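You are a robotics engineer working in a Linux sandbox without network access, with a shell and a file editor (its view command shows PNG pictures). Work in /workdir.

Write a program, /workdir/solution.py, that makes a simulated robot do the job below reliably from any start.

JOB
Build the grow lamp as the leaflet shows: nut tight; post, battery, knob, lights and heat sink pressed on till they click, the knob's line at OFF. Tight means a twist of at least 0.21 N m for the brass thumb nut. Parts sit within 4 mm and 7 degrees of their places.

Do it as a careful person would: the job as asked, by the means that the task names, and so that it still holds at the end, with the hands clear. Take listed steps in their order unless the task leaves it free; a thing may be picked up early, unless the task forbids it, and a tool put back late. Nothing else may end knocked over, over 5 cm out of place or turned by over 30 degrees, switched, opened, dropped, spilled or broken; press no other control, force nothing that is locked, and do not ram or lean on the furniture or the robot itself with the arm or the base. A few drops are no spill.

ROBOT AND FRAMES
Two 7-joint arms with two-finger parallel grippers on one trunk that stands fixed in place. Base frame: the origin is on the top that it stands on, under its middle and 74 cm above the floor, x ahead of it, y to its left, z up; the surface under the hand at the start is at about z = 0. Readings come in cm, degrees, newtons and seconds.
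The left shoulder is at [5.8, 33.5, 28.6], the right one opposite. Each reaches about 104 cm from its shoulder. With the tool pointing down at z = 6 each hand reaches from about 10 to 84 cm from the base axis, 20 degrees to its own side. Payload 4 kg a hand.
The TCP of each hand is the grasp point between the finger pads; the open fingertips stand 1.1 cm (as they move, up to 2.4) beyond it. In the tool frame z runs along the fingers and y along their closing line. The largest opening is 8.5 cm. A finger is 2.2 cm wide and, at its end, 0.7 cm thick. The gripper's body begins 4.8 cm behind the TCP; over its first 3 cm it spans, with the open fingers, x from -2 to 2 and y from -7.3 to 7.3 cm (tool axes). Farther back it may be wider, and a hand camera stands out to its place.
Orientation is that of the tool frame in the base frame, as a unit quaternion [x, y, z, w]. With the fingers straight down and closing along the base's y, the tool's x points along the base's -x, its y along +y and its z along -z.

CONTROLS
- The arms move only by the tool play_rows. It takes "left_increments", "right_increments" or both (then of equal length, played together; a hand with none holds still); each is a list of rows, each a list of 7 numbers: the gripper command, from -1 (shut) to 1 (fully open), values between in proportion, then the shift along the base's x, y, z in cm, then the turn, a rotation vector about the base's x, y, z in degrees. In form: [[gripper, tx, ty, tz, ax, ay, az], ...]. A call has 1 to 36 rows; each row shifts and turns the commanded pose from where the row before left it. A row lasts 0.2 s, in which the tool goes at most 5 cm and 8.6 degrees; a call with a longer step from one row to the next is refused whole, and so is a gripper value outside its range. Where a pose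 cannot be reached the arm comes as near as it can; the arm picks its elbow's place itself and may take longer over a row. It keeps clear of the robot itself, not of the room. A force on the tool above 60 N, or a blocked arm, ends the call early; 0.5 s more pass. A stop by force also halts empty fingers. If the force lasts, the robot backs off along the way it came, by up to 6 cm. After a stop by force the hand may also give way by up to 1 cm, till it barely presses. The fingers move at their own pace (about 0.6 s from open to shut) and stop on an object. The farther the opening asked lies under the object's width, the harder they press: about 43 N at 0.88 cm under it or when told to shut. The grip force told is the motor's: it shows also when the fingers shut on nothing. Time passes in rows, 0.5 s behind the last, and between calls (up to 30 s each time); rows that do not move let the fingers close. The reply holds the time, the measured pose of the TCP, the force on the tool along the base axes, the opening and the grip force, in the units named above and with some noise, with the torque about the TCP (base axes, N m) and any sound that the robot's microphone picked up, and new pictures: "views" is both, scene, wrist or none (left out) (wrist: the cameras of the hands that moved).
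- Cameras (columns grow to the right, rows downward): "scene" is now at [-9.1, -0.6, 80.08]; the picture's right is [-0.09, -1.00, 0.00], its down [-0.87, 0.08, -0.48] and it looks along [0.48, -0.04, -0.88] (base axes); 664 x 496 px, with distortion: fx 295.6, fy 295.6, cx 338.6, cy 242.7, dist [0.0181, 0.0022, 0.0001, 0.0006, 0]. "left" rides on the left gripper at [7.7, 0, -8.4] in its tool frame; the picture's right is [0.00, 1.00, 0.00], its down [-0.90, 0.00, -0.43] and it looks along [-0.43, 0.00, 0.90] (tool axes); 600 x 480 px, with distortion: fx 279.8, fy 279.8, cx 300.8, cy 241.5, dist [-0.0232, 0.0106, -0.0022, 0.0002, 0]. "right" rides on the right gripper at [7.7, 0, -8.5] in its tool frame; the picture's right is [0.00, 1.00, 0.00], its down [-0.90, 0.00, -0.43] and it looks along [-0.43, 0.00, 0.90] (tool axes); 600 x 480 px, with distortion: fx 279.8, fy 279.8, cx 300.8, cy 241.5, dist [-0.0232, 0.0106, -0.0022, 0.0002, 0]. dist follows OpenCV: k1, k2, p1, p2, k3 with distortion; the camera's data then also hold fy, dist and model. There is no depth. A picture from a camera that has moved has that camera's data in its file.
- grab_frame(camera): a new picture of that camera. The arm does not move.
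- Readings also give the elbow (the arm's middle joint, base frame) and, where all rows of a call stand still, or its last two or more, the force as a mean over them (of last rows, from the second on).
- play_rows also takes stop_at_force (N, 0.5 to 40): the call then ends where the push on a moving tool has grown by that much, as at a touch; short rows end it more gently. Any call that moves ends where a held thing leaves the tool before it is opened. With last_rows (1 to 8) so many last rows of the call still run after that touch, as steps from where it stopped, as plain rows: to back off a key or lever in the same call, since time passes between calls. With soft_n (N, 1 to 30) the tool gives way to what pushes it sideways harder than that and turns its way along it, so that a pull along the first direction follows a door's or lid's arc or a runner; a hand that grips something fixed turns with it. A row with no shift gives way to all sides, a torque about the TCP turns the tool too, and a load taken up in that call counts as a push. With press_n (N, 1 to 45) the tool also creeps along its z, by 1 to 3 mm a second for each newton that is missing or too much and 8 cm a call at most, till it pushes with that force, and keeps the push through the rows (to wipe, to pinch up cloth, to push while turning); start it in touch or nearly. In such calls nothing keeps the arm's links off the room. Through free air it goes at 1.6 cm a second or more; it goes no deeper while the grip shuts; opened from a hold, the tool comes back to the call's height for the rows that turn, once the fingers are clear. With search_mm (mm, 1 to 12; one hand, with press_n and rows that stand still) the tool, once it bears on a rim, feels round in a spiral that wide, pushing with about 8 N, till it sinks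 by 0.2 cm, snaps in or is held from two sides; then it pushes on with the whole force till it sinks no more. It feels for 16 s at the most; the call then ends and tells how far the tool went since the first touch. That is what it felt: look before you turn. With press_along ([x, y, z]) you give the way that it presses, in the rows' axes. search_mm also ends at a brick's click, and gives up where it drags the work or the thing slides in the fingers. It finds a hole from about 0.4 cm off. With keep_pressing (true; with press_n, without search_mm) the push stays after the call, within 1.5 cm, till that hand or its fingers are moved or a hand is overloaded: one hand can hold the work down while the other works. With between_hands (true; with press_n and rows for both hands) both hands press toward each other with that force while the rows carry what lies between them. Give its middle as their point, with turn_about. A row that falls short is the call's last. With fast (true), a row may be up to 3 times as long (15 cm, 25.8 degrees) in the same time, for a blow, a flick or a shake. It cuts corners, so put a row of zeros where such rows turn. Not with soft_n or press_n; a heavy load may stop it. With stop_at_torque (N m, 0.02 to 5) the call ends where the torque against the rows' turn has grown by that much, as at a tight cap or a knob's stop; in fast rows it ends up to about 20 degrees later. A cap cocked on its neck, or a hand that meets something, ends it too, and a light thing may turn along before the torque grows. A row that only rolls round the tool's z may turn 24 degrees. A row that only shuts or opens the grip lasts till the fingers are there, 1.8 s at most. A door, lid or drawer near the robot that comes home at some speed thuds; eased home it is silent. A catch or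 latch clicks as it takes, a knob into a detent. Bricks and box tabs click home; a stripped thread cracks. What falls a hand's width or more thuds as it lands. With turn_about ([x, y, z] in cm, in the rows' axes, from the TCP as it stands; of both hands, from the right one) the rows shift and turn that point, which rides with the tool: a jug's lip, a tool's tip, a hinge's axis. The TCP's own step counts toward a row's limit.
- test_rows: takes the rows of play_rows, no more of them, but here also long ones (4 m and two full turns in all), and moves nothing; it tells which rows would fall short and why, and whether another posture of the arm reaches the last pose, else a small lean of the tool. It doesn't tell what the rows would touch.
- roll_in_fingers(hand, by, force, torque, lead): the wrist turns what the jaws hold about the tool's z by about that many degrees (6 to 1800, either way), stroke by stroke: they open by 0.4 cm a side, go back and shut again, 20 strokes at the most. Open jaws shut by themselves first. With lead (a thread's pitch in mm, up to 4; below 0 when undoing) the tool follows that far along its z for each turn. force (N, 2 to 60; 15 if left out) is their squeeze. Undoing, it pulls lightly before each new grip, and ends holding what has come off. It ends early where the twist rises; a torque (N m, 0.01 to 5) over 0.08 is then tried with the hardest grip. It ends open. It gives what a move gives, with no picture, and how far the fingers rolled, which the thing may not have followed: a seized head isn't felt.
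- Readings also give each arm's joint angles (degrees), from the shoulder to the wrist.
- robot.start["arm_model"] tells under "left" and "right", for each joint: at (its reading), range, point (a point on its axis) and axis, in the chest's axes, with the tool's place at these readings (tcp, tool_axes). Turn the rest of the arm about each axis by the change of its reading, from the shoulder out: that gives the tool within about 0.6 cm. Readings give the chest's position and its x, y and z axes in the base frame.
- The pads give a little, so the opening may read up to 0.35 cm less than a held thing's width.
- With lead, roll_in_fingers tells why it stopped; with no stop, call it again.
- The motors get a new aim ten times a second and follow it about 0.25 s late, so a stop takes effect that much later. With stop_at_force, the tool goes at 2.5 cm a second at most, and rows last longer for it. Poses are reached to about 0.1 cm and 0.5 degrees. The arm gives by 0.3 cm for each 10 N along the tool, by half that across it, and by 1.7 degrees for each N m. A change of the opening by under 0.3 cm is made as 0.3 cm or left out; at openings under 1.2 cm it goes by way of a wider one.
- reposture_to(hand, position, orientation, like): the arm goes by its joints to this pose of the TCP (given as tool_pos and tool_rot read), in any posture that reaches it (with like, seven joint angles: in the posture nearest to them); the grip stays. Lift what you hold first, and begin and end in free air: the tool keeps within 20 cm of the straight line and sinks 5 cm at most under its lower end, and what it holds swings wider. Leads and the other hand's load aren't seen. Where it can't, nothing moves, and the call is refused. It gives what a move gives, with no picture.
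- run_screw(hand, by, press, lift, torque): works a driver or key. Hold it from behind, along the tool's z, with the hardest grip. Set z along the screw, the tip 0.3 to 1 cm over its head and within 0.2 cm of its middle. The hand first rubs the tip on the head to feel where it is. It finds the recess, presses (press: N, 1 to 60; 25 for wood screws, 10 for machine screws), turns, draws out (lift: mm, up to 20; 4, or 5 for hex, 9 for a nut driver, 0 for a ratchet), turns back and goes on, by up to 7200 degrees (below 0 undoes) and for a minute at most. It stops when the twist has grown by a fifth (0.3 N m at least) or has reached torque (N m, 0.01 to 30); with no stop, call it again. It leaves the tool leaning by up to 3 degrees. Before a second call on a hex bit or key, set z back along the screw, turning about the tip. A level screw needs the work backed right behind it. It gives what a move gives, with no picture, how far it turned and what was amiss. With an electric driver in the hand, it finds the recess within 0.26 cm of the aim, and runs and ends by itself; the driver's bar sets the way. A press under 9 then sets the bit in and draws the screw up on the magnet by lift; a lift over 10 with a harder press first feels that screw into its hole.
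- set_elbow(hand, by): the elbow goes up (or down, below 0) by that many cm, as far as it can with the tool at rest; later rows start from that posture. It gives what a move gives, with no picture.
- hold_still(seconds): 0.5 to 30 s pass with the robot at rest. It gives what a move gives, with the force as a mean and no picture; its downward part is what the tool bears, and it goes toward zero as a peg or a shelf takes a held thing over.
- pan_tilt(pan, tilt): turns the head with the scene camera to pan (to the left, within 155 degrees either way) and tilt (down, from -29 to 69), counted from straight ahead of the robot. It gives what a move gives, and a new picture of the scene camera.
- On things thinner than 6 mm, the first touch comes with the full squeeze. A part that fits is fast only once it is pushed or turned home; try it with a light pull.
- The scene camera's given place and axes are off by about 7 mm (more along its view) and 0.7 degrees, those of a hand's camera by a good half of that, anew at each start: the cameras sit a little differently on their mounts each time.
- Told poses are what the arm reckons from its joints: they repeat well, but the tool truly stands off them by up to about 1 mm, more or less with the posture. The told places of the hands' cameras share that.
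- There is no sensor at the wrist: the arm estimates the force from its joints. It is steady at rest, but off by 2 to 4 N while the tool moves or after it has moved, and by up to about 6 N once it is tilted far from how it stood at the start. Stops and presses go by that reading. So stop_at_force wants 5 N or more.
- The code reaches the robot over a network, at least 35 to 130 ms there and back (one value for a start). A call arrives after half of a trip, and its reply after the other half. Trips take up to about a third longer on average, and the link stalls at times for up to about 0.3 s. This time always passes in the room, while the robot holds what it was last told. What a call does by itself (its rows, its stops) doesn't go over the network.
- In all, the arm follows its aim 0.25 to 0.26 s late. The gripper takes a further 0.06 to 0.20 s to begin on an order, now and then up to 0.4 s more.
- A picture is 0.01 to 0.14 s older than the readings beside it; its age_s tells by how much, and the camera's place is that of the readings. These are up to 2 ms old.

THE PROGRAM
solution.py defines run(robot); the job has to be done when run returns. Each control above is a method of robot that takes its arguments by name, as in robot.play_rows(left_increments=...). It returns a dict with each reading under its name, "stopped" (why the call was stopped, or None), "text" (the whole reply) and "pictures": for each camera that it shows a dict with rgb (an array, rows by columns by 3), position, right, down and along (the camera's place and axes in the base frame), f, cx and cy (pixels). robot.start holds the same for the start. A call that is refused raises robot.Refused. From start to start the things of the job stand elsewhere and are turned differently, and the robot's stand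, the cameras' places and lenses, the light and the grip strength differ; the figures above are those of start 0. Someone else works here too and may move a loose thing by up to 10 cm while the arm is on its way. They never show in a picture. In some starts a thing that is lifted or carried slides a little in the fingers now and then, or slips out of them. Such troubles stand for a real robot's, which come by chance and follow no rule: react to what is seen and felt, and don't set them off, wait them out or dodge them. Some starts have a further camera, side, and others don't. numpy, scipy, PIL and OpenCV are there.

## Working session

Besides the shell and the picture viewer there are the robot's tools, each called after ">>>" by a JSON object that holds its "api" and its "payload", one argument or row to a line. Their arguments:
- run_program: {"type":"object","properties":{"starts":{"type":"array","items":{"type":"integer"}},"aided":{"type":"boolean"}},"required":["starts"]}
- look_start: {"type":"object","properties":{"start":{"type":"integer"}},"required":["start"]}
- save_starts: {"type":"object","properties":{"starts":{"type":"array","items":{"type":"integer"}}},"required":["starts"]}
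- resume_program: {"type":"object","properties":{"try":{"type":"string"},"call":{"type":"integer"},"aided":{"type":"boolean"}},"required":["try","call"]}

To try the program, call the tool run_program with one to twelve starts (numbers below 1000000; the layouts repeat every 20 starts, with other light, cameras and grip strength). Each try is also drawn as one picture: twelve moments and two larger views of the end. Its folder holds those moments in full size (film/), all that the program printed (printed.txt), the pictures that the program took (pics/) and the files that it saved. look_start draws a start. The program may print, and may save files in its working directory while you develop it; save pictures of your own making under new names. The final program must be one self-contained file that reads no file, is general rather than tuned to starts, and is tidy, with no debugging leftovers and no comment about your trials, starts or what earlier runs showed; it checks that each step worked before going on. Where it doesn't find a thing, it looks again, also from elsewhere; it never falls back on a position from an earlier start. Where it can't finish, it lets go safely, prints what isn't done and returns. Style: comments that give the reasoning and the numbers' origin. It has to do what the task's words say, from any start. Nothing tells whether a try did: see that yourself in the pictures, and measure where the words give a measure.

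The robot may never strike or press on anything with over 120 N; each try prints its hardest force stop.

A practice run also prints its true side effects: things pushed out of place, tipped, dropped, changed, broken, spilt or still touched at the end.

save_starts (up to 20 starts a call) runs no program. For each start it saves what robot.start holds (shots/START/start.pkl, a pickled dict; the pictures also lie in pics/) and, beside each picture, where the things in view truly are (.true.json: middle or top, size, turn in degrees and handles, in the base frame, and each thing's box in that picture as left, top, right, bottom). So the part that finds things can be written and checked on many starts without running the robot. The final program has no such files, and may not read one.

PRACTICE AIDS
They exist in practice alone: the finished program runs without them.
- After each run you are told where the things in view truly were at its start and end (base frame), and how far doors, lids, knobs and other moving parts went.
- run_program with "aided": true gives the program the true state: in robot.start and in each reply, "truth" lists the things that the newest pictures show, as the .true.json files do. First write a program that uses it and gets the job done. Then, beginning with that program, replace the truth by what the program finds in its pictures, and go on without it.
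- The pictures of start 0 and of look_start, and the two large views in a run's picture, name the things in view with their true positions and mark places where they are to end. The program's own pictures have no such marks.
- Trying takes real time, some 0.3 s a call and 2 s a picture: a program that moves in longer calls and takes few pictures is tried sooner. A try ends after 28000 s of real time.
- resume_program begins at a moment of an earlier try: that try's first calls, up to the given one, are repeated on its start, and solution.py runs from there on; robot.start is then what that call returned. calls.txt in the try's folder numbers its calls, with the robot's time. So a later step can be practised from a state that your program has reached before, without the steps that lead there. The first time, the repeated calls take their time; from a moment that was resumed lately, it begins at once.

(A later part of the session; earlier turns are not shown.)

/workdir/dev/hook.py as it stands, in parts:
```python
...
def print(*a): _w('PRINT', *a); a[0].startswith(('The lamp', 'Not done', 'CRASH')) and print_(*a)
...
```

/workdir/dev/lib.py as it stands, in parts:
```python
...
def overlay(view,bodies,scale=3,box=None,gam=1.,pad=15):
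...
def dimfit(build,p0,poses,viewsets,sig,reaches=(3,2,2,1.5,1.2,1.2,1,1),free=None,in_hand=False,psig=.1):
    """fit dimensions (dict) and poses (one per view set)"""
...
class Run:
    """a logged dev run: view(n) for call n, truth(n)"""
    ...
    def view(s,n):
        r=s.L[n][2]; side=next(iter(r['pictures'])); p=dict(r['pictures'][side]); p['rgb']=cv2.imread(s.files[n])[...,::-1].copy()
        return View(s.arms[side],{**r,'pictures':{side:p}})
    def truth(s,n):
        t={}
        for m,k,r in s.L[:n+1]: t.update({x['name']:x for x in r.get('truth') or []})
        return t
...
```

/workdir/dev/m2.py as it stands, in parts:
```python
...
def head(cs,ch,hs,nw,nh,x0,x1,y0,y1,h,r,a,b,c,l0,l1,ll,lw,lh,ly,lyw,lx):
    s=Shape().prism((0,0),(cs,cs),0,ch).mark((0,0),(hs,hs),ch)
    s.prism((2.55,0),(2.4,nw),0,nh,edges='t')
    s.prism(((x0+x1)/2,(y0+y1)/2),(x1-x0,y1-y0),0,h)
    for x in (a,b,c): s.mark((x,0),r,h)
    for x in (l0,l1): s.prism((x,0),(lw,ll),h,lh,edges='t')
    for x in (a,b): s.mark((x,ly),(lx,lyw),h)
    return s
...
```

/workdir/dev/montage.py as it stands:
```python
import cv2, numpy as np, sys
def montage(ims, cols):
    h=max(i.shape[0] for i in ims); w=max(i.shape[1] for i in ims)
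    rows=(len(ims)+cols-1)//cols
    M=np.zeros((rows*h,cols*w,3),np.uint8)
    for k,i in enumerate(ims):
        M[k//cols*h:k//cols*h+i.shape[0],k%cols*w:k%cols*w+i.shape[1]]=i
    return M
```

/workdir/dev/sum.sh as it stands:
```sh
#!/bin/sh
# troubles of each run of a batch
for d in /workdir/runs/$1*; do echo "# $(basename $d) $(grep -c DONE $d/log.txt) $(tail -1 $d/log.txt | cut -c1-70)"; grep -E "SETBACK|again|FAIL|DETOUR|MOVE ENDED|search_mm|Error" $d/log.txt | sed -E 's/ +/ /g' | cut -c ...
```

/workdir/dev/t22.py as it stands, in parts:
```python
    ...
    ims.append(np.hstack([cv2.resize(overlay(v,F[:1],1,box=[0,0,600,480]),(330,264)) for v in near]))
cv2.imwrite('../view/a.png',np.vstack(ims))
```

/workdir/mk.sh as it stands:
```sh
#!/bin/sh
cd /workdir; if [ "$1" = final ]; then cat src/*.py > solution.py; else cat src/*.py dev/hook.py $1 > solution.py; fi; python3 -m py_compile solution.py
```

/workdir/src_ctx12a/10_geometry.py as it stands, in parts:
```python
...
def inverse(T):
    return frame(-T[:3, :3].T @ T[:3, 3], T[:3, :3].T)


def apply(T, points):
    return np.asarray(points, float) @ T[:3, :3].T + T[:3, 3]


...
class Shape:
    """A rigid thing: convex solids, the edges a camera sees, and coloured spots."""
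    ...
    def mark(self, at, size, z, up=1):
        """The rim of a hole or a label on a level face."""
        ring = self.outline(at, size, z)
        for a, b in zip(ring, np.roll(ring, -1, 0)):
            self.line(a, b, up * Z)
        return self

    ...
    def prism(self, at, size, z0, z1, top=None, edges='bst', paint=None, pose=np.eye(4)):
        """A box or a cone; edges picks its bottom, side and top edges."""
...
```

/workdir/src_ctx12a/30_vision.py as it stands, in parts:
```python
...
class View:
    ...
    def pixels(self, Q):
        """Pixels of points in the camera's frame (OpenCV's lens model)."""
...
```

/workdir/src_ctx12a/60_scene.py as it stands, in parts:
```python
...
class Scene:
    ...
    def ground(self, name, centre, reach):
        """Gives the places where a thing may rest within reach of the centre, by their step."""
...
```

>>> {"api": "run_program", "payload": {
  "starts": [208,211,95,96,97,98,99,100,101,102],
  "aided": true
}}

```text
start 208: the program ran to its end; ended at 1079 s after 376 calls; force stops 1, the hardest at 60 N; side effects: none; picture: runs/047_start208/film.png
truly, at the start (base frame, cm): lamp foot middle [37.8, 1.2, 2.3], turned -108.0 degrees; clay saucer middle [41.0, 37.9, 1.4], turned -89.0 degrees; white lamp head middle [42.5, -25.9, 1.4], turned -90.0 degrees; black spacer middle [26.0, 39.2, 0.8], turned -89.0 degrees; green battery middle [26.1, 26.2, 1.8], turned -89.0 degrees; timer knob middle [32.2, 38.8, 1.3], turned -89.0 degrees; square lamp post middle [36.1, 27.8, 8.7], turned -89.0 degrees; brass thumb nut middle [26.0, 33.2, 1.1], turned -89.0 degrees; red plug-in light middle [30.2, -16.4, 1.5], turned -28.0 degrees; blue plug-in light middle [26.5, -26.0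, 1.5], turned -90.0 degrees; white plug-in light middle [31.5, -35.9, 1.5], turned 106.0 degrees; black heat sink middle [34.2, -26.0, 1.6], turned -90.0 degrees; yellow lamp tray middle [34.0, 33.3, 1.7], turned -89.0 degrees; grow lamp leaflet middle [61.0, 2.2, 13.3], turned -90.0 degrees; blue towel middle [26.9, 57.0, 2.0], its own corners [[25.0, 57.3, 0.1], [18.5, 52.8, 1.2], [35.0, 51.6, 1.5], [41.3, 53.4, 0.1]], 21% lying open; grey lamp tray middle [35.0, -26.0, 0.7], turned -90.0 degrees
truly, at the end (base frame, cm): lamp foot middle [38.0, 1.2, 2.3], turned -108.0 degrees; clay saucer middle [39.5, -0.8, 2.2], turned 96.0 degrees; white lamp head middle [40.7, 1.4, 14.7], turned -107.0 degrees; black spacer middle [43.0, 8.6, 16.1], turned -92.0 degrees; green battery middle [36.3, 9.6, 2.6], turned -108.0 degrees; timer knob middle [31.4, -5.7, 2.1], turned -108.0 degrees; square lamp post middle [42.9, 8.5, 9.5], turned 73.0 degrees; brass thumb nut middle [42.9, 8.5, 17.2], turned -79.0 degrees; black heat sink middle [39.9, -1.0, 16.3], turned -107.0 degrees; blue towel middle [26.9, 57.0, 2.0], its own corners [[25.0, 57.3, 0.1], [18.5, 52.8, 1.2], [35.0, 51.6, 1.5], [41.3, 53.4, 0.1]], 21% lying open; drip tube middle [26.5, -57.0, 0.2]; drip tube middle [26.5, -58.9, 0.2]; drip tube middle [26.5, -60.8, 0.2]; drip tube middle [26.5, -62.7, 0.2]; drip tube middle [26.5, -64.6, 0.2]; drip tube middle [26.5, -66.5, 0.2]
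The lamp is built.

start 211: the program ran to its end; ended at 2471 s after 751 calls; force stops 3, the hardest at 86 N; side effects: none; picture: runs/047_start211/film.png
truly, at the start (base frame, cm): lamp foot middle [25.4, -5.6, 2.3], turned -162.0 degrees; clay saucer middle [35.4, 31.4, 1.4], turned -87.0 degrees; white lamp head middle [37.5, -30.9, 1.4], turned -90.0 degrees; black spacer middle [20.4, 32.2, 0.8], turned -87.0 degrees; green battery middle [21.0, 19.2, 1.8], turned -87.0 degrees; timer knob middle [26.6, 32.0, 1.3], turned -87.0 degrees; square lamp post middle [30.9, 21.2, 8.7], turned -87.0 degrees; brass thumb nut middle [20.7, 26.2, 1.1], turned -87.0 degrees; red plug-in light middle [21.5, -24.5, 1.5], turned -90.0 degrees; blue plug-in light middle [23.2, -32.9, 1.5], turned 18.0 degrees; white plug-in light middle [23.8, -48.5, 1.1], turned 124.0 degrees; black heat sink middle [29.6, -32.4, 1.6], turned 81.0 degrees; grow lamp leaflet middle [55.5, -2.0, 13.3], turned -90.0 degrees; yellow lamp tray middle [28.7, 26.6, 1.7], turned -87.0 degrees; grey lamp tray middle [30.0, -31.0, 0.7], turned -90.0 degrees
truly, at the end (base frame, cm): lamp foot middle [25.4, -5.6, 2.3], turned -162.0 degrees; clay saucer middle [25.0, -8.3, 2.5], turned -95.0 degrees; white lamp head middle [27.3, -7.9, 14.7], turned -159.0 degrees; black spacer middle [34.4, -5.3, 16.1], turned -173.0 degrees; green battery middle [31.2, 0.7, 2.6], turned -162.0 degrees; timer knob middle [16.0, -4.3, 2.1], turned -162.0 degrees; square lamp post middle [34.3, -5.3, 9.5], turned -72.0 degrees; brass thumb nut middle [34.3, -5.3, 17.2], turned -123.0 degrees; red plug-in light middle [28.5, -7.5, 15.2], turned -172.0 degrees; blue plug-in light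 middle [24.9, -8.8, 15.2], turned -99.0 degrees; white plug-in light middle [21.4, -10.2, 15.2], turned -153.0 degrees; black heat sink middle [24.9, -4.4, 3.6], turned -28.0 degrees; yellow lamp tray middle [28.7, 26.6, 1.7], turned -87.0 degrees; tube plug middle [49.3, -62.0, 0.7], turned 90.0 degrees; tube plug middle [49.3, -63.9, 0.7], turned 90.0 degrees; tube plug middle [49.3, -65.8, 0.7], turned 90.0 degrees
CRASH 'n'] > 750: raise RuntimeError('too long')
                       ^^^^^^^^^^^^^^^^^^^^^^^^^^^^^^
RuntimeError: too long

start 95: the program ran to its end; ended at 842 s after 285 calls; force stops 0; side effects: none; picture: runs/047_start95/film.png
truly, at the start (base frame, cm): lamp foot middle [31.6, -12.9, 2.3], turned -137.0 degrees; clay saucer middle [40.4, 23.2, 1.4], turned -88.0 degrees; white lamp head middle [42.2, -40.9, 1.4], turned -89.0 degrees; timer knob middle [31.6, 23.9, 1.3], turned -88.0 degrees; square lamp post middle [35.9, 13.0, 8.7], turned -88.0 degrees; red plug-in light middle [28.6, -30.9, 1.5], turned 45.0 degrees; blue plug-in light middle [28.7, -41.8, 1.5], turned 12.0 degrees; white plug-in light middle [28.2, -51.7, 1.7], turned -160.0 degrees; black heat sink middle [33.9, -41.1, 1.6], turned -89.0 degrees; grow lamp leaflet middle [60.5, -12.0, 13.3], turned -90.0 degrees; yellow lamp tray middle [33.6, 18.5, 1.7], turned -88.0 degrees; grey lamp tray middle [34.7, -41.1, 0.7], turned -89.0 degrees; blue towel middle [26.9, 42.0, 2.0], its own corners [[25.0, 42.3, 0.1], [18.5, 37.8, 1.2], [35.0, 36.6, 1.5], [41.3, 38.4, 0.1]], 21% lying open
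truly, at the end (base frame, cm): lamp foot middle [31.7, -12.9, 2.3], turned -137.0 degrees; clay saucer middle [31.9, -15.4, 2.2], turned 122.0 degrees; white lamp head middle [34.2, -14.1, 14.7], turned -136.0 degrees; black spacer middle [39.7, -9.0, 16.1], turned -46.0 degrees; green battery middle [34.3, -4.7, 2.6], turned -137.0 degrees; timer knob middle [22.6, -15.7, 2.1], turned -138.0 degrees; square lamp post middle [39.6, -9.0, 9.5], turned -46.0 degrees; brass thumb nut middle [39.6, -9.0, 17.2], turned -57.0 degrees; red plug-in light middle [35.1, -13.2, 15.2], turned -2.0 degrees; blue plug-in light middle [32.4, -15.8, 15.2], turned 69.0 degrees; white plug-in light middle [29.6, -18.5, 15.2], turned -29.0 degrees; black heat sink middle [32.4, -15.9, 16.3], turned 44.0 degrees; blue towel middle [26.9, 42.0, 2.0], its own corners [[25.0, 42.3, 0.1], [18.5, 37.8, 1.2], [35.0, 36.6, 1.5], [41.3, 38.4, 0.1]], 21% lying open; grey lamp tray middle [34.7, -41.1, 0.7], turned -89.0 degrees; drip tube middle [26.5, -72.0, 0.2]; drip tube middle [26.5, -73.9, 0.2]
The lamp is built.

start 96: the program ran to its end; ended at 814 s after 278 calls; force stops 0; side effects: none; picture: runs/047_start96/film.png
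truly, at the start (base frame, cm): lamp foot middle [28.1, -10.5, 2.3], turned -21.0 degrees; clay saucer middle [37.0, 26.5, 1.4], turned -90.0 degrees; white lamp head middle [37.5, -35.9, 1.4], turned -90.0 degrees; black spacer middle [22.0, 28.0, 0.8], turned -90.0 degrees; green battery middle [22.0, 15.0, 1.8], turned -90.0 degrees; timer knob middle [28.2, 27.5, 1.3], turned -90.0 degrees; square lamp post middle [32.0, 16.5, 8.7], turned -90.0 degrees; brass thumb nut middle [22.0, 22.0, 1.1], turned -90.0 degrees; red plug-in light middle [21.5, -29.5, 1.5], turned -90.0 degrees; blue plug-in light middle [21.5, -36.0, 1.5], turned -90.0 degrees; white plug-in light middle [23.9, -43.6, 1.5], turned -95.0 degrees; black heat sink middle [29.2, -36.0, 1.6], turned -90.0 degrees; grow lamp leaflet middle [55.5, -7.0, 13.3], turned -90.0 degrees; grey lamp tray middle [30.0, -36.0, 0.7], turned -90.0 degrees; yellow lamp tray middle [30.0, 22.0, 1.7], turned -90.0 degrees
truly, at the end (base frame, cm): lamp foot middle [28.2, -10.4, 2.3], turned -21.0 degrees; clay saucer middle [30.3, -9.2, 2.2], turned -156.0 degrees; white lamp head middle [28.0, -7.8, 14.7], turned -22.0 degrees; black spacer middle [21.2, -5.0, 16.1], turned 174.0 degrees; green battery middle [19.7, -11.7, 2.6], turned 158.0 degrees; timer knob middle [34.6, -17.4, 2.1], turned -21.0 degrees; square lamp post middle [21.1, -5.1, 9.5], turned -111.0 degrees; brass thumb nut middle [21.1, -5.1, 17.2], turned -65.0 degrees; black heat sink middle [30.4, -8.8, 16.3], turned -22.0 degrees; tube plug middle [49.3, -67.0, 0.7], turned 90.0 degrees; tube plug middle [49.3, -68.9, 0.7], turned 90.0 degrees; blue towel middle [21.9, 47.0, 2.0], its own corners [[20.0, 47.3, 0.1], [13.5, 42.8,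 1.2], [30.0, 41.6, 1.5], [36.3, 43.4, 0.1]], 21% lying open; tube plug middle [49.3, -70.8, 0.7], turned 90.0 degrees; tube plug middle [49.3, -72.7, 0.7], turned 90.0 degrees; drip tube middle [21.5, -67.0, 0.2]; tube plug middle [49.3, -74.6, 0.7], turned 90.0 degrees
The lamp is built.

start 97: the program ran to its end; ended at 907 s after 310 calls; force stops 0; side effects: none; picture: runs/047_start97/film.png
truly, at the start (base frame, cm): lamp foot middle [31.3, 3.6, 2.3], turned -179.0 degrees; clay saucer middle [41.4, 35.7, 1.4], turned -92.0 degrees; white lamp head middle [42.5, -25.9, 1.4], turned -90.0 degrees; black spacer middle [26.5, 37.7, 0.8], turned -92.0 degrees; green battery middle [26.0, 24.7, 1.8], turned -92.0 degrees; timer knob middle [32.6, 37.0, 1.3], turned -92.0 degrees; square lamp post middle [36.1, 25.8, 8.7], turned -92.0 degrees; brass thumb nut middle [26.3, 31.7, 1.1], turned -92.0 degrees; red plug-in light middle [26.4, -15.7, 1.5], turned 29.0 degrees; blue plug-in light middle [26.5, -26.0, 1.5], turned -90.0 degrees; white plug-in light middle [23.1, -41.9, 1.1], turned 32.0 degrees; black heat sink middle [34.2, -26.0, 1.6], turned -90.0 degrees; grow lamp leaflet middle [61.1, 4.4, 13.3], turned -91.0 degrees; yellow lamp tray middle [34.3, 31.4, 1.7], turned -92.0 degrees; grey lamp tray middle [35.0, -26.0, 0.7], turned -90.0 degrees
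truly, at the end (base frame, cm): lamp foot middle [31.3, 3.5, 2.3], turned -179.0 degrees; clay saucer middle [29.8, 1.5, 2.2], turned -134.0 degrees; white lamp head middle [32.4, 1.1, 14.7], turned -180.0 degrees; green battery middle [38.7, 7.9, 2.6], turned -179.0 degrees; timer knob middle [22.7, 7.6, 2.1], turned -179.0 degrees; square lamp post middle [39.8, 1.2, 9.5], turned 1.0 degrees; brass thumb nut middle [39.8, 1.2, 17.2], turned -59.0 degrees; black heat sink middle [29.8, 1.1, 16.3], turned 0.0 degrees; blue towel middle [26.9, 57.0, 2.0], its own corners [[25.0, 57.3, 0.1], [18.4, 52.8, 1.2], [35.0, 51.6, 1.5], [41.3, 53.4, 0.1]], 21% lying open; drip tube middle [26.5, -57.0, 0.2]; drip tube middle [26.5, -58.9, 0.2]; drip tube middle [26.5, -60.8, 0.2]; drip tube middle [26.5, -62.7, 0.2]; drip tube middle [26.5, -64.6, 0.2]; drip tube middle [26.5, -66.5, 0.2]; tube plug middle [54.3, -57.0, 0.7], turned 90.0 degrees
The lamp is built.

start 98: the program ran to its end; ended at 867 s after 284 calls; force stops 0; side effects: none; picture: runs/047_start98/film.png
truly, at the start (base frame, cm): lamp foot middle [27.0, -1.7, 2.3], turned -179.0 degrees; clay saucer middle [35.6, 32.9, 1.4], turned -90.0 degrees; white lamp head middle [36.7, -29.6, 1.4], turned -88.0 degrees; black spacer middle [20.6, 34.5, 0.8], turned -90.0 degrees; green battery middle [20.5, 21.5, 1.8], turned -90.0 degrees; timer knob middle [26.8, 33.9, 1.3], turned -90.0 degrees; square lamp post middle [30.5, 22.9, 8.7], turned -90.0 degrees; brass thumb nut middle [20.6, 28.5, 1.1], turned -90.0 degrees; red plug-in light middle [25.5, -20.6, 1.5], turned -59.0 degrees; blue plug-in light middle [22.9, -31.5, 1.5], turned -171.0 degrees; white plug-in light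 middle [18.1, -41.6, 1.5], turned 150.0 degrees; black heat sink middle [28.4, -30.0, 1.6], turned -88.0 degrees; grow lamp leaflet middle [55.5, -2.0, 13.3], turned -90.0 degrees; yellow lamp tray middle [28.6, 28.4, 1.7], turned -90.0 degrees; grey lamp tray middle [29.2, -30.0, 0.7], turned -88.0 degrees; blue towel middle [21.9, 52.0, 2.0], its own corners [[20.0, 52.3, 0.1], [13.4, 47.8, 1.2], [30.0, 46.6, 1.5], [36.3, 48.4, 0.1]], 21% lying open
truly, at the end (base frame, cm): lamp foot middle [27.0, -1.7, 2.3], turned -179.0 degrees; clay saucer middle [25.6, -3.8, 2.2], turned -140.0 degrees; white lamp head middle [28.1, -4.3, 14.7], turned -178.0 degrees; black spacer middle [35.7, -4.1, 16.1], turned 151.0 degrees; green battery middle [34.5, 2.6, 2.6], turned -179.0 degrees; timer knob middle [18.5, 2.4, 2.1], turned -179.0 degrees; square lamp post middle [35.6, -4.1, 9.5], turned -88.0 degrees; brass thumb nut middle [35.5, -4.1, 17.2], turned -147.0 degrees; black heat sink middle [25.6, -4.4, 16.3], turned -178.0 degrees; tube plug middle [49.3, -62.0, 0.7], turned 90.0 degrees; tube plug middle [49.3, -63.9, 0.7], turned 90.0 degrees; tube plug middle [49.3, -65.8, 0.7], turned 90.0 degrees; blue towel middle [21.9, 52.0, 2.0], its own corners [[20.0, 52.3, 0.1], [13.4, 47.8, 1.2], [30.0, 46.6, 1.5], [36.3, 48.4, 0.1]], 21% lying open; tube plug middle [49.3, -67.7, 0.7], turned 90.0 degrees; tube plug middle [49.3, -69.6, 0.7], turned 90.0 degrees; drip tube middle [21.5, -62.0, 0.2]
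The lamp is built.

start 99: the program ran to its end; ended at 803 s after 283 calls; force stops 0; side effects: none; picture: runs/047_start99/film.png
truly, at the start (base frame, cm): lamp foot middle [26.7, -1.3, 2.3], turned -152.0 degrees; clay saucer middle [36.1, 32.0, 1.4], turned -87.0 degrees; white lamp head middle [37.5, -30.9, 1.4], turned -90.0 degrees; black spacer middle [21.1, 32.7, 0.8], turned -87.0 degrees; green battery middle [21.7, 19.7, 1.8], turned -87.0 degrees; timer knob middle [27.3, 32.5, 1.3], turned -87.0 degrees; square lamp post middle [31.6, 21.7, 8.7], turned -87.0 degrees; brass thumb nut middle [21.4, 26.7, 1.1], turned -87.0 degrees; red plug-in light middle [25.8, -16.0, 1.1], turned -16.0 degrees; blue plug-in light middle [21.5, -31.0, 1.5], turned -90.0 degrees; white plug-in light middle [23.7, -41.1, 1.5], turned -171.0 degrees; black heat sink middle [29.2, -31.0, 1.6], turned -90.0 degrees; grow lamp leaflet middle [55.5, -2.0, 13.3], turned -90.0 degrees; yellow lamp tray middle [29.4, 27.1, 1.7], turned -87.0 degrees; grey lamp tray middle [30.0, -31.0, 0.7], turned -90.0 degrees; blue towel middle [21.9, 52.0, 2.0], its own corners [[20.0, 52.3, 0.1], [13.4, 47.8, 1.2], [30.0, 46.6, 1.5], [36.3, 48.4, 0.1]], 21% lying open
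truly, at the end (base frame, cm): lamp foot middle [26.7, -1.3, 2.3], turned -152.0 degrees; clay saucer middle [26.4, -3.8, 2.2], turned -119.0 degrees; white lamp head middle [28.8, -2.9, 14.7], turned -153.0 degrees; black spacer middle [35.5, 0.4, 16.1], turned 180.0 degrees; green battery middle [31.4, 5.9, 2.6], turned -152.0 degrees; timer knob middle [17.2, -1.6, 2.1], turned -152.0 degrees; square lamp post middle [35.4, 0.4, 9.5], turned -62.0 degrees; brass thumb nut middle [35.4, 0.4, 17.2], turned -117.0 degrees; black heat sink middle [26.5, -4.1, 16.3], turned -153.0 degrees; tube plug middle [49.3, -62.0, 0.7], turned 90.0 degrees; tube plug middle [49.3, -63.9, 0.7], turned 90.0 degrees; tube plug middle [49.3, -65.8, 0.7], turned 90.0 degrees; blue towel middle [21.9, 52.0, 2.0], its own corners [[20.0, 52.3, 0.1], [13.4, 47.8, 1.2], [30.0, 46.6, 1.5], [36.3, 48.4, 0.1]], 21% lying open; tube plug middle [49.3, -67.7, 0.7], turned 90.0 degrees; tube plug middle [49.3, -69.6, 0.7], turned 90.0 degrees; drip tube middle [21.5, -62.0, 0.2]
The lamp is built.

start 100: the program ran to its end; ended at 777 s after 268 calls; force stops 0; side effects: none; picture: runs/047_start100/film.png
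truly, at the start (base frame, cm): lamp foot middle [28.2, -2.5, 2.3], turned -117.0 degrees; clay saucer middle [37.0, 31.5, 1.4], turned -90.0 degrees; white lamp head middle [37.5, -30.9, 1.4], turned -90.0 degrees; black spacer middle [22.0, 33.0, 0.8], turned -90.0 degrees; green battery middle [22.0, 20.0, 1.8], turned -90.0 degrees; timer knob middle [28.2, 32.5, 1.3], turned -90.0 degrees; square lamp post middle [32.0, 21.5, 8.7], turned -90.0 degrees; brass thumb nut middle [22.0, 27.0, 1.1], turned -90.0 degrees; red plug-in light middle [21.5, -24.5, 1.5], turned -90.0 degrees; blue plug-in light middle [21.5, -31.0, 1.5], turned -90.0 degrees; white plug-in light middle [18.6, -36.9, 1.5], turned -101.0 degrees; black heat sink middle [27.5, -28.8, 1.6], turned -83.0 degrees; grow lamp leaflet middle [55.5, -2.0, 13.3], turned -90.0 degrees; yellow lamp tray middle [30.0, 27.0, 1.7], turned -90.0 degrees; grey lamp tray middle [30.0, -31.0, 0.7], turned -90.0 degrees
truly, at the end (base frame, cm): lamp foot middle [28.3, -2.5, 2.3], turned -117.0 degrees; clay saucer middle [29.4, -4.8, 2.2], turned 107.0 degrees; white lamp head middle [31.0, -2.7, 14.7], turned -117.0 degrees; black spacer middle [34.5, 4.0, 16.1], turned -177.0 degrees; green battery middle [28.0, 6.1, 2.6], turned -117.0 degrees; timer knob middle [20.6, -8.1, 2.1], turned -118.0 degrees; square lamp post middle [34.4, 3.9, 9.5], turned -27.0 degrees; brass thumb nut middle [34.4, 3.9, 17.2], turned 4.0 degrees; black heat sink middle [29.9, -5.0, 16.3], turned -117.0 degrees; tube plug middle [49.3, -62.0, 0.7], turned 90.0 degrees; tube plug middle [49.3, -63.9, 0.7], turned 90.0 degrees; tube plug middle [49.3, -65.8, 0.7], turned 90.0 degrees; blue towel middle [21.9, 52.0, 2.0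], its own corners [[20.0, 52.3, 0.1], [13.5, 47.8, 1.2], [30.0, 46.6, 1.5], [36.3, 48.4, 0.1]], 21% lying open; tube plug middle [49.3, -67.7, 0.7], turned 90.0 degrees; tube plug middle [49.3, -69.6, 0.7], turned 90.0 degrees; drip tube middle [21.5, -62.0, 0.2]
The lamp is built.

start 101: the program ran to its end; ended at 842 s after 299 calls; force stops 0; side effects: none; picture: runs/047_start101/film.png
truly, at the start (base frame, cm): lamp foot middle [29.8, 0.0, 2.3], turned -174.0 degrees; clay saucer middle [37.0, 31.5, 1.4], turned -90.0 degrees; white lamp head middle [37.5, -30.9, 1.4], turned -90.0 degrees; black spacer middle [22.0, 33.0, 0.8], turned -90.0 degrees; green battery middle [22.0, 20.0, 1.8], turned -90.0 degrees; timer knob middle [28.2, 32.5, 1.3], turned -90.0 degrees; square lamp post middle [32.0, 21.5, 8.7], turned -90.0 degrees; brass thumb nut middle [22.0, 27.0, 1.1], turned -90.0 degrees; red plug-in light middle [23.2, -20.3, 1.5], turned -124.0 degrees; blue plug-in light middle [21.5, -31.0, 1.5], turned -90.0 degrees; white plug-in light middle [19.6, -40.7, 1.5], turned -159.0 degrees; black heat sink middle [28.5, -32.7, 1.6], turned 90.0 degrees; grow lamp leaflet middle [55.5, -2.0, 13.3], turned -90.0 degrees; yellow lamp tray middle [30.0, 27.0, 1.7], turned -90.0 degrees; grey lamp tray middle [30.0, -31.0, 0.7], turned -90.0 degrees; blue towel middle [21.9, 52.0, 2.0], its own corners [[20.0, 52.3, 0.1], [13.4, 47.8, 1.2], [30.0, 46.6, 1.5], [36.3, 48.4, 0.1]], 21% lying open
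truly, at the end (base frame, cm): lamp foot middle [29.9, 0.0, 2.3], turned -174.0 degrees; clay saucer middle [28.6, -2.1, 2.2], turned 125.0 degrees; white lamp head middle [31.2, -2.4, 14.7], turned -175.0 degrees; black spacer middle [38.7, -1.7, 16.1], turned -148.0 degrees; green battery middle [36.9, 4.9, 2.6], turned -174.0 degrees; timer knob middle [21.0, 3.3, 2.1], turned -175.0 degrees; brass thumb nut middle [38.6, -1.7, 17.2], turned -145.0 degrees; black heat sink middle [28.6, -2.6, 16.3], turned 5.0 degrees; tube plug middle [49.3, -62.0, 0.7], turned 90.0 degrees; tube plug middle [49.3, -63.9, 0.7], turned 90.0 degrees; tube plug middle [49.3, -65.8, 0.7], turned 90.0 degrees; blue towel middle [21.9, 52.0, 2.0], its own corners [[20.0, 52.3, 0.1], [13.4, 47.8, 1.2], [30.0, 46.6, 1.5], [36.3, 48.4, 0.1]], 21% lying open; tube plug middle [49.3, -67.7, 0.7], turned 90.0 degrees; tube plug middle [49.3, -69.6, 0.7], turned 90.0 degrees; drip tube middle [21.5, -62.0, 0.2]; tube plug middle [49.3, -71.5, 0.7], turned 90.0 degrees
The lamp is built.

start 102: the program ran to its end; ended at 803 s after 280 calls; force stops 0; side effects: none; picture: runs/047_start102/film.png
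truly, at the start (base frame, cm): lamp foot middle [30.8, -11.0, 2.3], turned 170.0 degrees; clay saucer middle [42.0, 26.5, 1.4], turned -90.0 degrees; white lamp head middle [42.5, -35.9, 1.4], turned -90.0 degrees; black spacer middle [27.0, 28.0, 0.8], turned -90.0 degrees; green battery middle [27.0, 15.0, 1.8], turned -90.0 degrees; timer knob middle [33.2, 27.5, 1.3], turned -90.0 degrees; square lamp post middle [37.0, 16.5, 8.7], turned -90.0 degrees; brass thumb nut middle [27.0, 22.0, 1.1], turned -90.0 degrees; red plug-in light middle [26.5, -29.5, 1.5], turned -90.0 degrees; blue plug-in light middle [28.9, -34.3, 1.5], turned 172.0 degrees; white plug-in light middle [32.6, -46.1, 1.5], turned -102.0 degrees; black heat sink middle [34.2, -36.0, 1.6], turned -90.0 degrees; grow lamp leaflet middle [61.0, -8.0, 13.3], turned -91.0 degrees; grey lamp tray middle [35.0, -36.0, 0.7], turned -90.0 degrees; yellow lamp tray middle [35.0, 22.0, 1.7], turned -90.0 degrees
truly, at the end (base frame, cm): lamp foot middle [30.8, -11.0, 2.3], turned 170.0 degrees; clay saucer middle [29.0, -12.7, 2.2], turned -89.0 degrees; white lamp head middle [31.4, -13.6, 14.7], turned 169.0 degrees; green battery middle [38.9, -8.2, 2.6], turned 170.0 degrees; timer knob middle [23.2, -5.4, 2.1], turned 170.0 degrees; square lamp post middle [38.7, -15.0, 9.5], turned -100.0 degrees; brass thumb nut middle [38.7, -15.0, 17.2], turned -65.0 degrees; red plug-in light middle [32.6, -13.8, 15.2], turned -69.0 degrees; blue plug-in light middle [28.9, -13.1, 15.2], turned 160.0 degrees; black heat sink middle [28.9, -13.1, 16.3], turned -11.0 degrees; blue towel middle [26.9, 47.0, 2.0], its own corners [[25.0, 47.3, 0.1], [18.5, 42.8, 1.2], [35.0, 41.6, 1.5], [41.3, 43.4,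 0.1]], 21% lying open; drip tube middle [26.5, -67.0, 0.2]; drip tube middle [26.5, -68.9, 0.2]; drip tube middle [26.5, -70.8, 0.2]; tube plug middle [54.3, -67.0, 0.7], turned 90.0 degrees; tube plug middle [54.3, -68.9, 0.7], turned 90.0 degrees
The lamp is built.
```

```bash
cd /workdir; ./mk.sh final; sh dev/sum.sh 047 60 150 2>&1 | head -120
```

```text
# 047_start100 11 [268 777] PRINT The lamp is built.
# 047_start101 11 [299 842] PRINT The lamp is built.
[82 247] play r {'press_n': 12.0, 'search_mm': 3} the right tool went since the first touch: [0.01, -0.03, -0.45] | stopped in row 7 (right hand): it 
# 047_start102 11 [280 803] PRINT The lamp is built.
# 047_start208 11 [376 1078] PRINT The lamp is built.
[59 206] play l {'press_n': 12.0, 'search_mm': 3} the left tool went since the first touch: [0.66, 0.11, -0.2] [39.99, -0.74, 3.84] F [-6.4, 0.3, 6.7]
[69 230] play l {'press_n': 12.0, 'search_mm': 3} the left tool went since the first touch: [-0.45, -0.06, -0.36] | stopped in row 7 (left hand): the 
[71 234] !! SETBACK in insert it does not go in
[104 300] MOVE ENDED [32.93 10.72 7.43] [26.74 25.15 7.94] [ 77. 53.9 14.8 64.6 -13.5 63. 27. ]
[105 301] !! SETBACK in route it slipped out of the fingers
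[142 398] again: saucer checked [0.04 0.01 0.03 0. ] T[39.4, -0.8, 2.2] y96 t0
[229 569] MOVE ENDED [46.19 7.42 22.49] [33.39 26.74 9.32] [ 75.3 60.3 28. 50.5 -25.2 74.2 -64.7]
[230 570] !! SETBACK in route it slipped out of the fingers
[247 623] MOVE ENDED [46.18 7.43 22.43] [38.48 20.65 11.95] [ 65.9 52.8 16.9 59.2 -14.4 69.7 -20.6]
[248 624] !! SETBACK in route it slipped out of the fingers
[287 892] again: saucer checked [0.04 0. 0. 0. ] T[39.4, -0.8, 2.2] y96 t0
# 047_start211 10 
[138 357] follow head 1 FAIL [ 37.61 -31.12 1.42] y-89.5 t0.1 s0.28 T[37.6, -33.9, 1.4] y-89 t0
[140 361] !! SETBACK in grip it is not in sight where it was
[283 828] MOVE ENDED [23.73 -5.04 21.86] [ 26.4 -14.59 21.12] [ 50.2 35.8 -28.5 78.9 17.1 69.5 60. ]
[284 830] !! SETBACK in route it slipped out of the fingers
[321 941] == DRAG again left [ 29.21 -10.99 8.49] slant 20 [ 0.69 -3.94 0. ]
[322 975] MOVE ENDED [ 29.21 -10.99 10.99] [ 29.14 -11.23 17.06] [ 53.1 49.3 -19.5 62. 11.7 90.8 -10.9]
[323 976] !! SETBACK in route the arm did not get there
[323 976] == DRAG again left [ 29.45 -10.85 8.49] slant 20 [ 3.06 -2.57 0. ]
[409 1228] again heat sink T[23.0, -8.1, 4.4] y-26 t0 cpu 205 mb 418
[409 1228] == DRAG again right [32.41 -9.64 5.95] slant 45 [4. 0. 0.]
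[419 1285] MOVE ENDED [36.37 -9.68 3.12] [34.07 -9.64 3.64] [ -6.2 51.9 -17.6 115.6 -42.1 43.1 -28.2]
[495 1506] !! SETBACK in locate the heat sink is nowhere to be seen
[495 1506] == DRAG again left [31.48 -9.43 6.15] slant 30 [-2. -3.46 0. ]
[496 1544] MOVE ENDED [31.48 -9.43 8.65] [ 32.21 -11.01 17.32] [ 59.8 57.6 2. 44.7 -1.2 106.7 1.6]
[497 1545] !! SETBACK in route the arm did not get there
[497 1545] == DRAG again right [31.63 -9.78 5.95] slant 45 [-3.76 -1.37 0. ]
[505 1590] MOVE ENDED [ 27.86 -11.17 3.09] [ 29.84 -10.75 3.67] [-10.2 50.4 -20.7 126. -48.2 34.5 -19.3]
[512 1605] again heat sink T[22.1, -7.8, 4.4] y-30 t0 cpu 334 mb 422
[512 1605] == DRAG again right [21.05 -5.72 12.25] slant 45 [2. 3.46 0. ]
[587 1858] again heat sink T[24.9, -4.4, 3.6] y-29 t36 cpu 415 mb 422
[587 1858] == DRAG again right [32.52 -9.78 4.65] slant 45 [ 3.06 -2.57 0. ]
[631 2012] again heat sink T[24.9, -4.4, 3.6] y-29 t36 cpu 471 mb 422
[631 2012] == DRAG again left [ 29.21 -10.98 8.49] slant 20 [ 0.69 -3.94 0. ]
[634 2052] MOVE ENDED [ 29.21 -10.98 10.99] [ 29.5 -11.88 17.39] [ 49.3 51.4 -29.3 60.1 18.3 92.6 -14.9]
[635 2054] !! SETBACK in route the arm did not get there
[635 2054] == DRAG again left [ 28.94 -10.94 8.49] slant 20 [-2. -3.46 0. ]
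[648 2086] again heat sink T[24.9, -4.4, 3.6] y-28 t36 cpu 492 mb 422
[648 2086] == DRAG again right [32.6 -9.72 3.89] slant 45 [ 3.06 -2.57 0. ]
[696 2251] again heat sink T[24.9, -4.4, 3.6] y-28 t36 cpu 552 mb 422
[696 2251] == PUSH again left [ 27.11 -14.59 4.05] slant 30 [3.37 2.83 0. ]
[708 2314] again heat sink T[24.9, -4.4, 3.6] y-28 t36 cpu 569 mb 422
[708 2314] == DRAG again right [32.35 -9.81 3.88] slant 45 [ 0.69 -3.94 0. ]
 if _ST['n'] > 750: raise RuntimeError('too long')
RuntimeError: too long
[751 2471] PRINT CRASH 'n'] > 750: raise RuntimeError('too long')
RuntimeError: too long
# 047_start95 11 [285 842] PRINT The lamp is built.
[93 273] play l {'press_n': 12.0, 'search_mm': 3} the left tool went since the first touch: [0.04, 0.1, -0.78] | stopped in row 7 (left hand): it sank
[227 703] == PLAN white light right DETOUR cost 7.6 slant 47 open 4.4
[243 745] again white light T[43.7, -1.0, 1.1] y168 t0 cpu 92 mb 414
# 047_start96 11 [278 814] PRINT The lamp is built.
[99 274] play r {'press_n': 12.0, 'search_mm': 3} the right tool went since the first touch: [-0.04, 0.05, -0.74] | stopped in row 7 (right hand): it 
[249 748] play r {'press_n': 12.0, 'search_mm': 3} the right tool went since the first touch: [0.11, 0.2, -0.21] | stopped in row 7 (right hand): it s
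# 047_start97 11 [310 907] PRINT The lamp is built.
[135 357] MOVE ENDED [39.88 -2.21 22.53] [ 42.19 -10.83 13.07] [ 35.3 27.8 5.3 106.2 -3.2 46. 18.8]
[136 358] !! SETBACK in route it slipped out of the fingers
[170 443] again: saucer checked [ 0.07 -0.02 0.02 0. ] T[29.8, 1.5, 2.2] y-134 t0
# 047_start98 11 [284 867] PRINT The lamp is built.
[100 288] play r {'press_n': 12.0, 'search_mm': 3} the right tool went since the first touch: [0.02, -0.06, -0.74] | stopped in row 7 (right hand): it
# 047_start99 11 [283 803] PRINT The lamp is built.
```

```bash
cd /workdir; cat dev/seg.sh; sh dev/seg.sh 047_start211 274 412 "xxxx" 210 | head -70
```

```text
#!/bin/sh
# dev/seg.sh run from to : log lines between call numbers, compact
awk -v a=$2 -v b=$3 '{n=substr($1,2)+0} n>=a&&n<=b' /workdir/runs/$1/log.txt | grep -v -E "${4:-PRINT}" | sed -E "s/ +/ /g; s/^\[([0-9]+) [0-9]+\]/\1/; s/play //; s/\{'press_n': ([0-9]+)\}/p\1/; s/\{'press_n': ([0-9]+), 'search_mm': [0-9.]+\} the \w+ tool went since the first touch:/SEARCH/; s/stopped in row [0-9]+ \(\w+ hand\)://; s/; the commanded pose is now the measured one//; s/, / /g; s/follow //; s/\[ /[/g; s/ \]/]/g" | cut -c1-${5:-190}
277 heat sink 1 ok [29.69 -32.48 1.6] y80.6 t0.0 s0.87 T[29.6 -32.4 1.6] y81 t0
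279 heat sink 1 ok [29.69 -32.46 1.61] y80.6 t0.1 s0.91 T[29.6 -32.4 1.6] y81 t0
279 heat sink 2 ok [29.69 -32.47 1.61] y80.6 t0.1 s0.90 T[29.6 -32.4 1.6] y81 t0
282 held [29.77 -32.55 1.61] y80.8 t0.2 s0.88 tool [0.02 -0.04 2.53] T[29.7 -32.5 1.6] y81 t0
283 l {} heard: thud |  the held thing left the tool [26.4 -14.59 21.12] F [0.6 -2.5 -0.2] w 1.98
283 MOVE ENDED [23.73 -5.04 21.86] [26.4 -14.59 21.12] [50.2 35.8 -28.5 78.9 17.1 69.5 60.]
284 !! SETBACK in route it slipped out of the fingers
284 PRINT heat sink: it slipped out of the fingers
291 search heat sink 3 [21.48 -5.3 2.39] y5.5 t0.1 s0.32 | [20.64 -7.06 3.44] y177.0 t90.0 s0.30 T[22.6 -7.7 4.4] y-26 t0
321 search heat sink 14 [29.15 -10.61 3.46] y18.3 t89.8 s0.46 | [27.87 -9.84 2.23] y18.1 t179.5 s0.42 T[22.6 -7.7 4.4] y-26 t0
321 == NOGRIP heat sink
321 == DRAG again left [29.21 -10.99 8.49] slant 20 [0.69 -3.94 0.]
322 l {}  the force on the tool passed its limit at 72 N (the readings are from after the stop) [29.14 -11.23 17.06] F [2.5 0.0 5.1] w 0.61
322 MOVE ENDED [29.21 -10.99 10.99] [29.14 -11.23 17.06] [53.1 49.3 -19.5 62. 11.7 90.8 -10.9]
323 !! SETBACK in route the arm did not get there
323 PRINT heat sink: the arm did not get there
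323 == NOGRIP heat sink
323 == DRAG again left [29.45 -10.85 8.49] slant 20 [3.06 -2.57 0.]
326 l {'press_n': 8.0} [29.43 -10.9 7.64] F [0.9 -0.1 2.2] w 0.0
327 l {'press_n': 8.0} [29.48 -10.94 7.55] F [1.4 0.3 8.0] w 0.0
335 search heat sink 3 [23.91 -12.39 3.12] y-162.0 t89.9 s0.36 | [25.2 -11.97 3.15] y18.0 t90.2 s0.34 T[23.0 -8.1 4.4] y-26 t0
346 repo r {} [31.29 -4.03 27.01] F [-0.7 0.8 0.0] w 0.0
354 repo r {} [33.93 -49.22 27.01] F [0.6 -0.1 0.0] w 0.0
365 repo l {} [31.83 -3.84 27.05] F [-0.6 0.0 -2.2] w 8.51
371 search heat sink 14 [28.71 -10.78 3.36] y18.1 t90.3 s0.40 | [27.9 -11.05 3.4] y-161.8 t89.8 s0.39 T[23.0 -8.1 4.4] y-26 t0
373 repo l {} [33.76 48.76 27.03] F [-0.7 1.6 -2.3] w 8.51
384 repo r {} [31.34 -3.68 26.94] F [-0.1 0.1 -0.4] w 0.0
392 repo r {} [31.39 -50.1 26.97] F [-1.2 0.9 0.1] w 0.0
403 repo l {} [31.71 -4.0 27.02] F [0.4 -0.9 -1.8] w 8.51
409 search heat sink 14 [31.47 -8.71 2.] y18.2 t178.6 s0.43 | [21.03 -9.9 3.32] y-30.2 t90.0 s0.33 T[23.0 -8.1 4.4] y-26 t0
409 again heat sink T[23.0 -8.1 4.4] y-26 t0 cpu 205 mb 418
409 == NOGRIP heat sink
409 == DRAG again right [32.41 -9.64 5.95] slant 45 [4. 0. 0.]
411 repo l {} [31.45 49.59 26.98] F [0.7 1.5 -3.4] w 8.51
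```

```bash
cd /workdir/dev; python - <<'E'
from lib import *
R=Run('047_start211')
ns=[n for n in sorted(R.files) if 283<n<322]; print(ns)
t=R.truth(291)['black heat sink']; print({k:v for k,v in t.items() if k!='box'})
ims=[]
for n in ns[:8]:
    v=R.view(n); c=v.pixels(apply(inverse(v.camera),np.array([25.,-8,4]))); 
    im=v.lens['rgb'][...,::-1]; x,y=np.clip(c,[130,110],[470,370]).astype(int); im=cv2.resize(im[y-110:y+110,x-130:x+130][::-1,::-1],None,fx=1.4,fy=1.4,interpolation=cv2.INTER_CUBIC); cv2.putText(im,str(n),(2,14),0,.5,(0,255,255),1); ims.append(im)
cv2.imwrite('../view/a.png',np.vstack([np.hstack(ims[:4]),np.hstack(ims[4:])]))
E
```

```text
[287, 289, 291, 294, 296, 298, 300, 302, 304, 306, 309, 311, 313, 315, 317, 319, 321]
{'name': 'black heat sink', 'centre': [22.6, -7.7, 4.4], 'size': [12.3, 4.7, 2.4], 'yaw': -26.0, 'tilt': 0, 'foot_top_z': [3.2, 5.6]}
```

View /workdir/view/a.png

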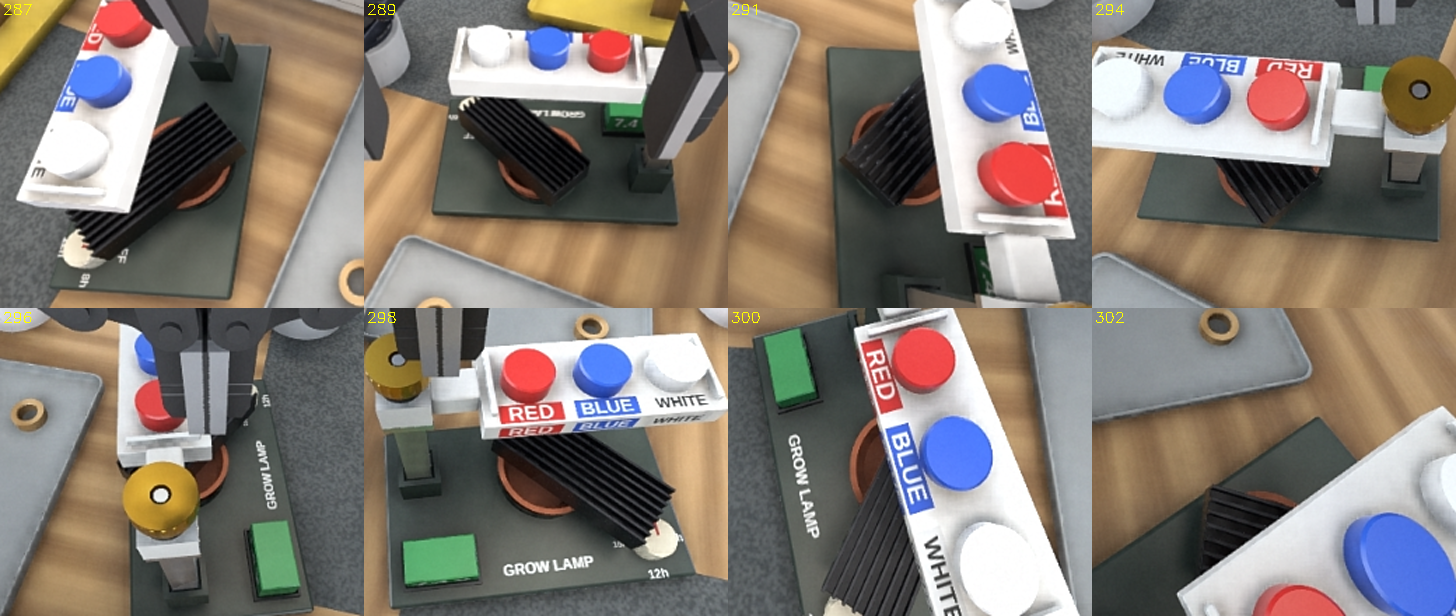

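```bash
cd /workdir
cd dev; cat t7.py | head -30; python - <<'E'
from lib import *
sets=[];poses=[]
for k in (95,96,98,99):
    R=Run(f'047_start{k}'); rs=[r for r in R.R if r['name']=='saucer' and r['kind']=='follow' and r['ok']]
    ns=sorted({r['n'] for r in rs})[:2]; sets.append([R.view(n) for n in ns]); poses.append(rs[1]['pose'])
def build(ri,zi):
    s=Shape().prism(O,3.12,0,2.0,3.9).mark(O,3.47,2.0).mark(O,ri,zi); s.solids=[(np.array([Z,-Z]),np.array([-5.,6]))]; 
    P=s._edges; s._edges=[e for e in P if e[2]>0.1 and e[12]==0]; return s
for z0 in (.3,.5):
    p,b=dimfit(build,dict(ri=2.85,zi=z0),poses,sets,[.1,.1,.02,.1,.1,1],reaches=(6,4,3,2,2,1.5,1.2,1),psig=.3)
cv2.imwrite('../view/a.png',montage([overlay(v,[bb],260) for vs,bb in zip(sets[:2],b) for v in vs],4) if 0 else np.hstack([cv2.resize(overlay(v,[bb],300),(300,280)) for vs,bb in zip(sets[:2],b) for v in vs]))
E
```

```text
"""detour planning on true scenes: t7.py layout part [rest]"""
from t5 import *
def setup(k,part):
    arms,sc=scene_of(k); b=Builder.__new__(Builder); b.arms=arms; b.scene=sc; b.failed=[]; b.parked=set(); b.detours=0
    for st in STEPS:
        if st.part==part: return b,st
        sc.put(st.part,Body(KINDS[st.part].shape,sc.seat(st))); sc.built.append(st.part)
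def chain(b,st):
    out=[]
    for i in range(4):
        t=time.time()
        try: p,direct=b.choose(st)
        except Setback as e: out.append(str(e)); break
        if p is None:
            try: arm,T,way=plan_drag(b.arms,b.scene.things[st.part],b.obstacles(st.part),[])
            except Setback as e: out.append(str(e)); break
            out.append(f'DRAG {arm.side[0]}{slant(T):.0f} {way.round(0)[:2]} {time.time()-t:.0f}s'); body=b.scene.things[st.part]; b.scene.put(st.part,Body(body.shape,shifted(body.pose,way))); continue
        body=b.scene.things[st.part]; tip=apply(p.grasp,(0,0,fingertip(p.hold.width)))-p.hold.middle
        out.append(f"{p.arm.side[0]} sl{slant(body.pose@p.grasp):.0f}>{slant(p.goal@p.grasp):.0f} c{p.cost:.1f} d{tip@p.grasp[:3,2]:.2f} s{tip@p.grasp[:3,0]:.1f} to{apply(p.goal,body.shape.middle).round(0)} {time.time()-t:.0f}s")
        if direct: break
        g=Body(body.shape,p.goal); b.scene.put(st.part,settled(g) if p.goal[2,2]>.8 else g)
    return ' | '.join(out)
def lay(b,st,rest,yaw,at=None):
    body=b.scene.things[st.part]; sh=body.shape; R=turn(yaw*Z)@turn(rest); m=middle_of(body) if at is None else np.array(at,float); m[2]=b.scene.floor(m[None])[0]
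    b.scene.put(st.part,Body(sh,frame(m-R@sh.middle-((sh.corners-sh.middle)@R[2]).min()*Z,R)))
if __name__=='__main__':
    for k,part,ax in ((4,'red light',[-0.07,1,0]),(15,'white light',[.35,-.94,0])):
        b,st=setup(k,part); lay(b,st,ON_SIDE,heading(ax)+90); print(k,part,b.scene.things[part].pose[:3,2],chain(b,st),flush=True)
    for k,part,rest,yaw,at in ((4,'nut',UPSIDE_DOWN,0,None),(0,'nut',UPSIDE_DOWN,0,None),(5,'nut',ON_SIDE,30,None),(1,'knob',UPSIDE_DOWN,0,None),(2,'knob',ON_SIDE,70,None),(3,'blue light',UPSIDE_DOWN,0,(22,-15,0)),(6,'heat sink',UPSIDE_DOWN,80,None),(7,'head',UPSIDE_DOWN,90,None),(8,'post',(88,0,0),90,(30,12,0)),(9,'spacer',ON_SIDE,10,(20,10,0)),(10,'battery',ON_SIDE,40,None)):
        b,st=setup(k,part); lay(b,st,rest,yaw,at); print(k,part,rest,chain(b,st),flush=True)
ri=2.923(3) zi=0.372(7)
  pose [40.38 23.17  0.45] [ 0.02  0.05 -1.32] score 0.81
  pose [37.02 26.47  0.41] [-0.07 -0.02  0.14] score 0.76
  pose [35.58 32.82  0.35] [-0.01  0.02  0.69] score 0.82
  pose [36.07 32.04  0.39] [-0.09 -0.11 -0.63] score 0.77
ri=2.921(3) zi=0.376(7)
  pose [40.38 23.17  0.45] [ 0.02  0.04 -1.32] score 0.81
  pose [37.02 26.47  0.41] [-0.07 -0.03  0.14] score 0.76
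  pose [35.58 32.82  0.35] [-0.01  0.02  0.68] score 0.82
  pose [36.07 32.04  0.39] [-0.09 -0.12 -0.63] score 0.77
```

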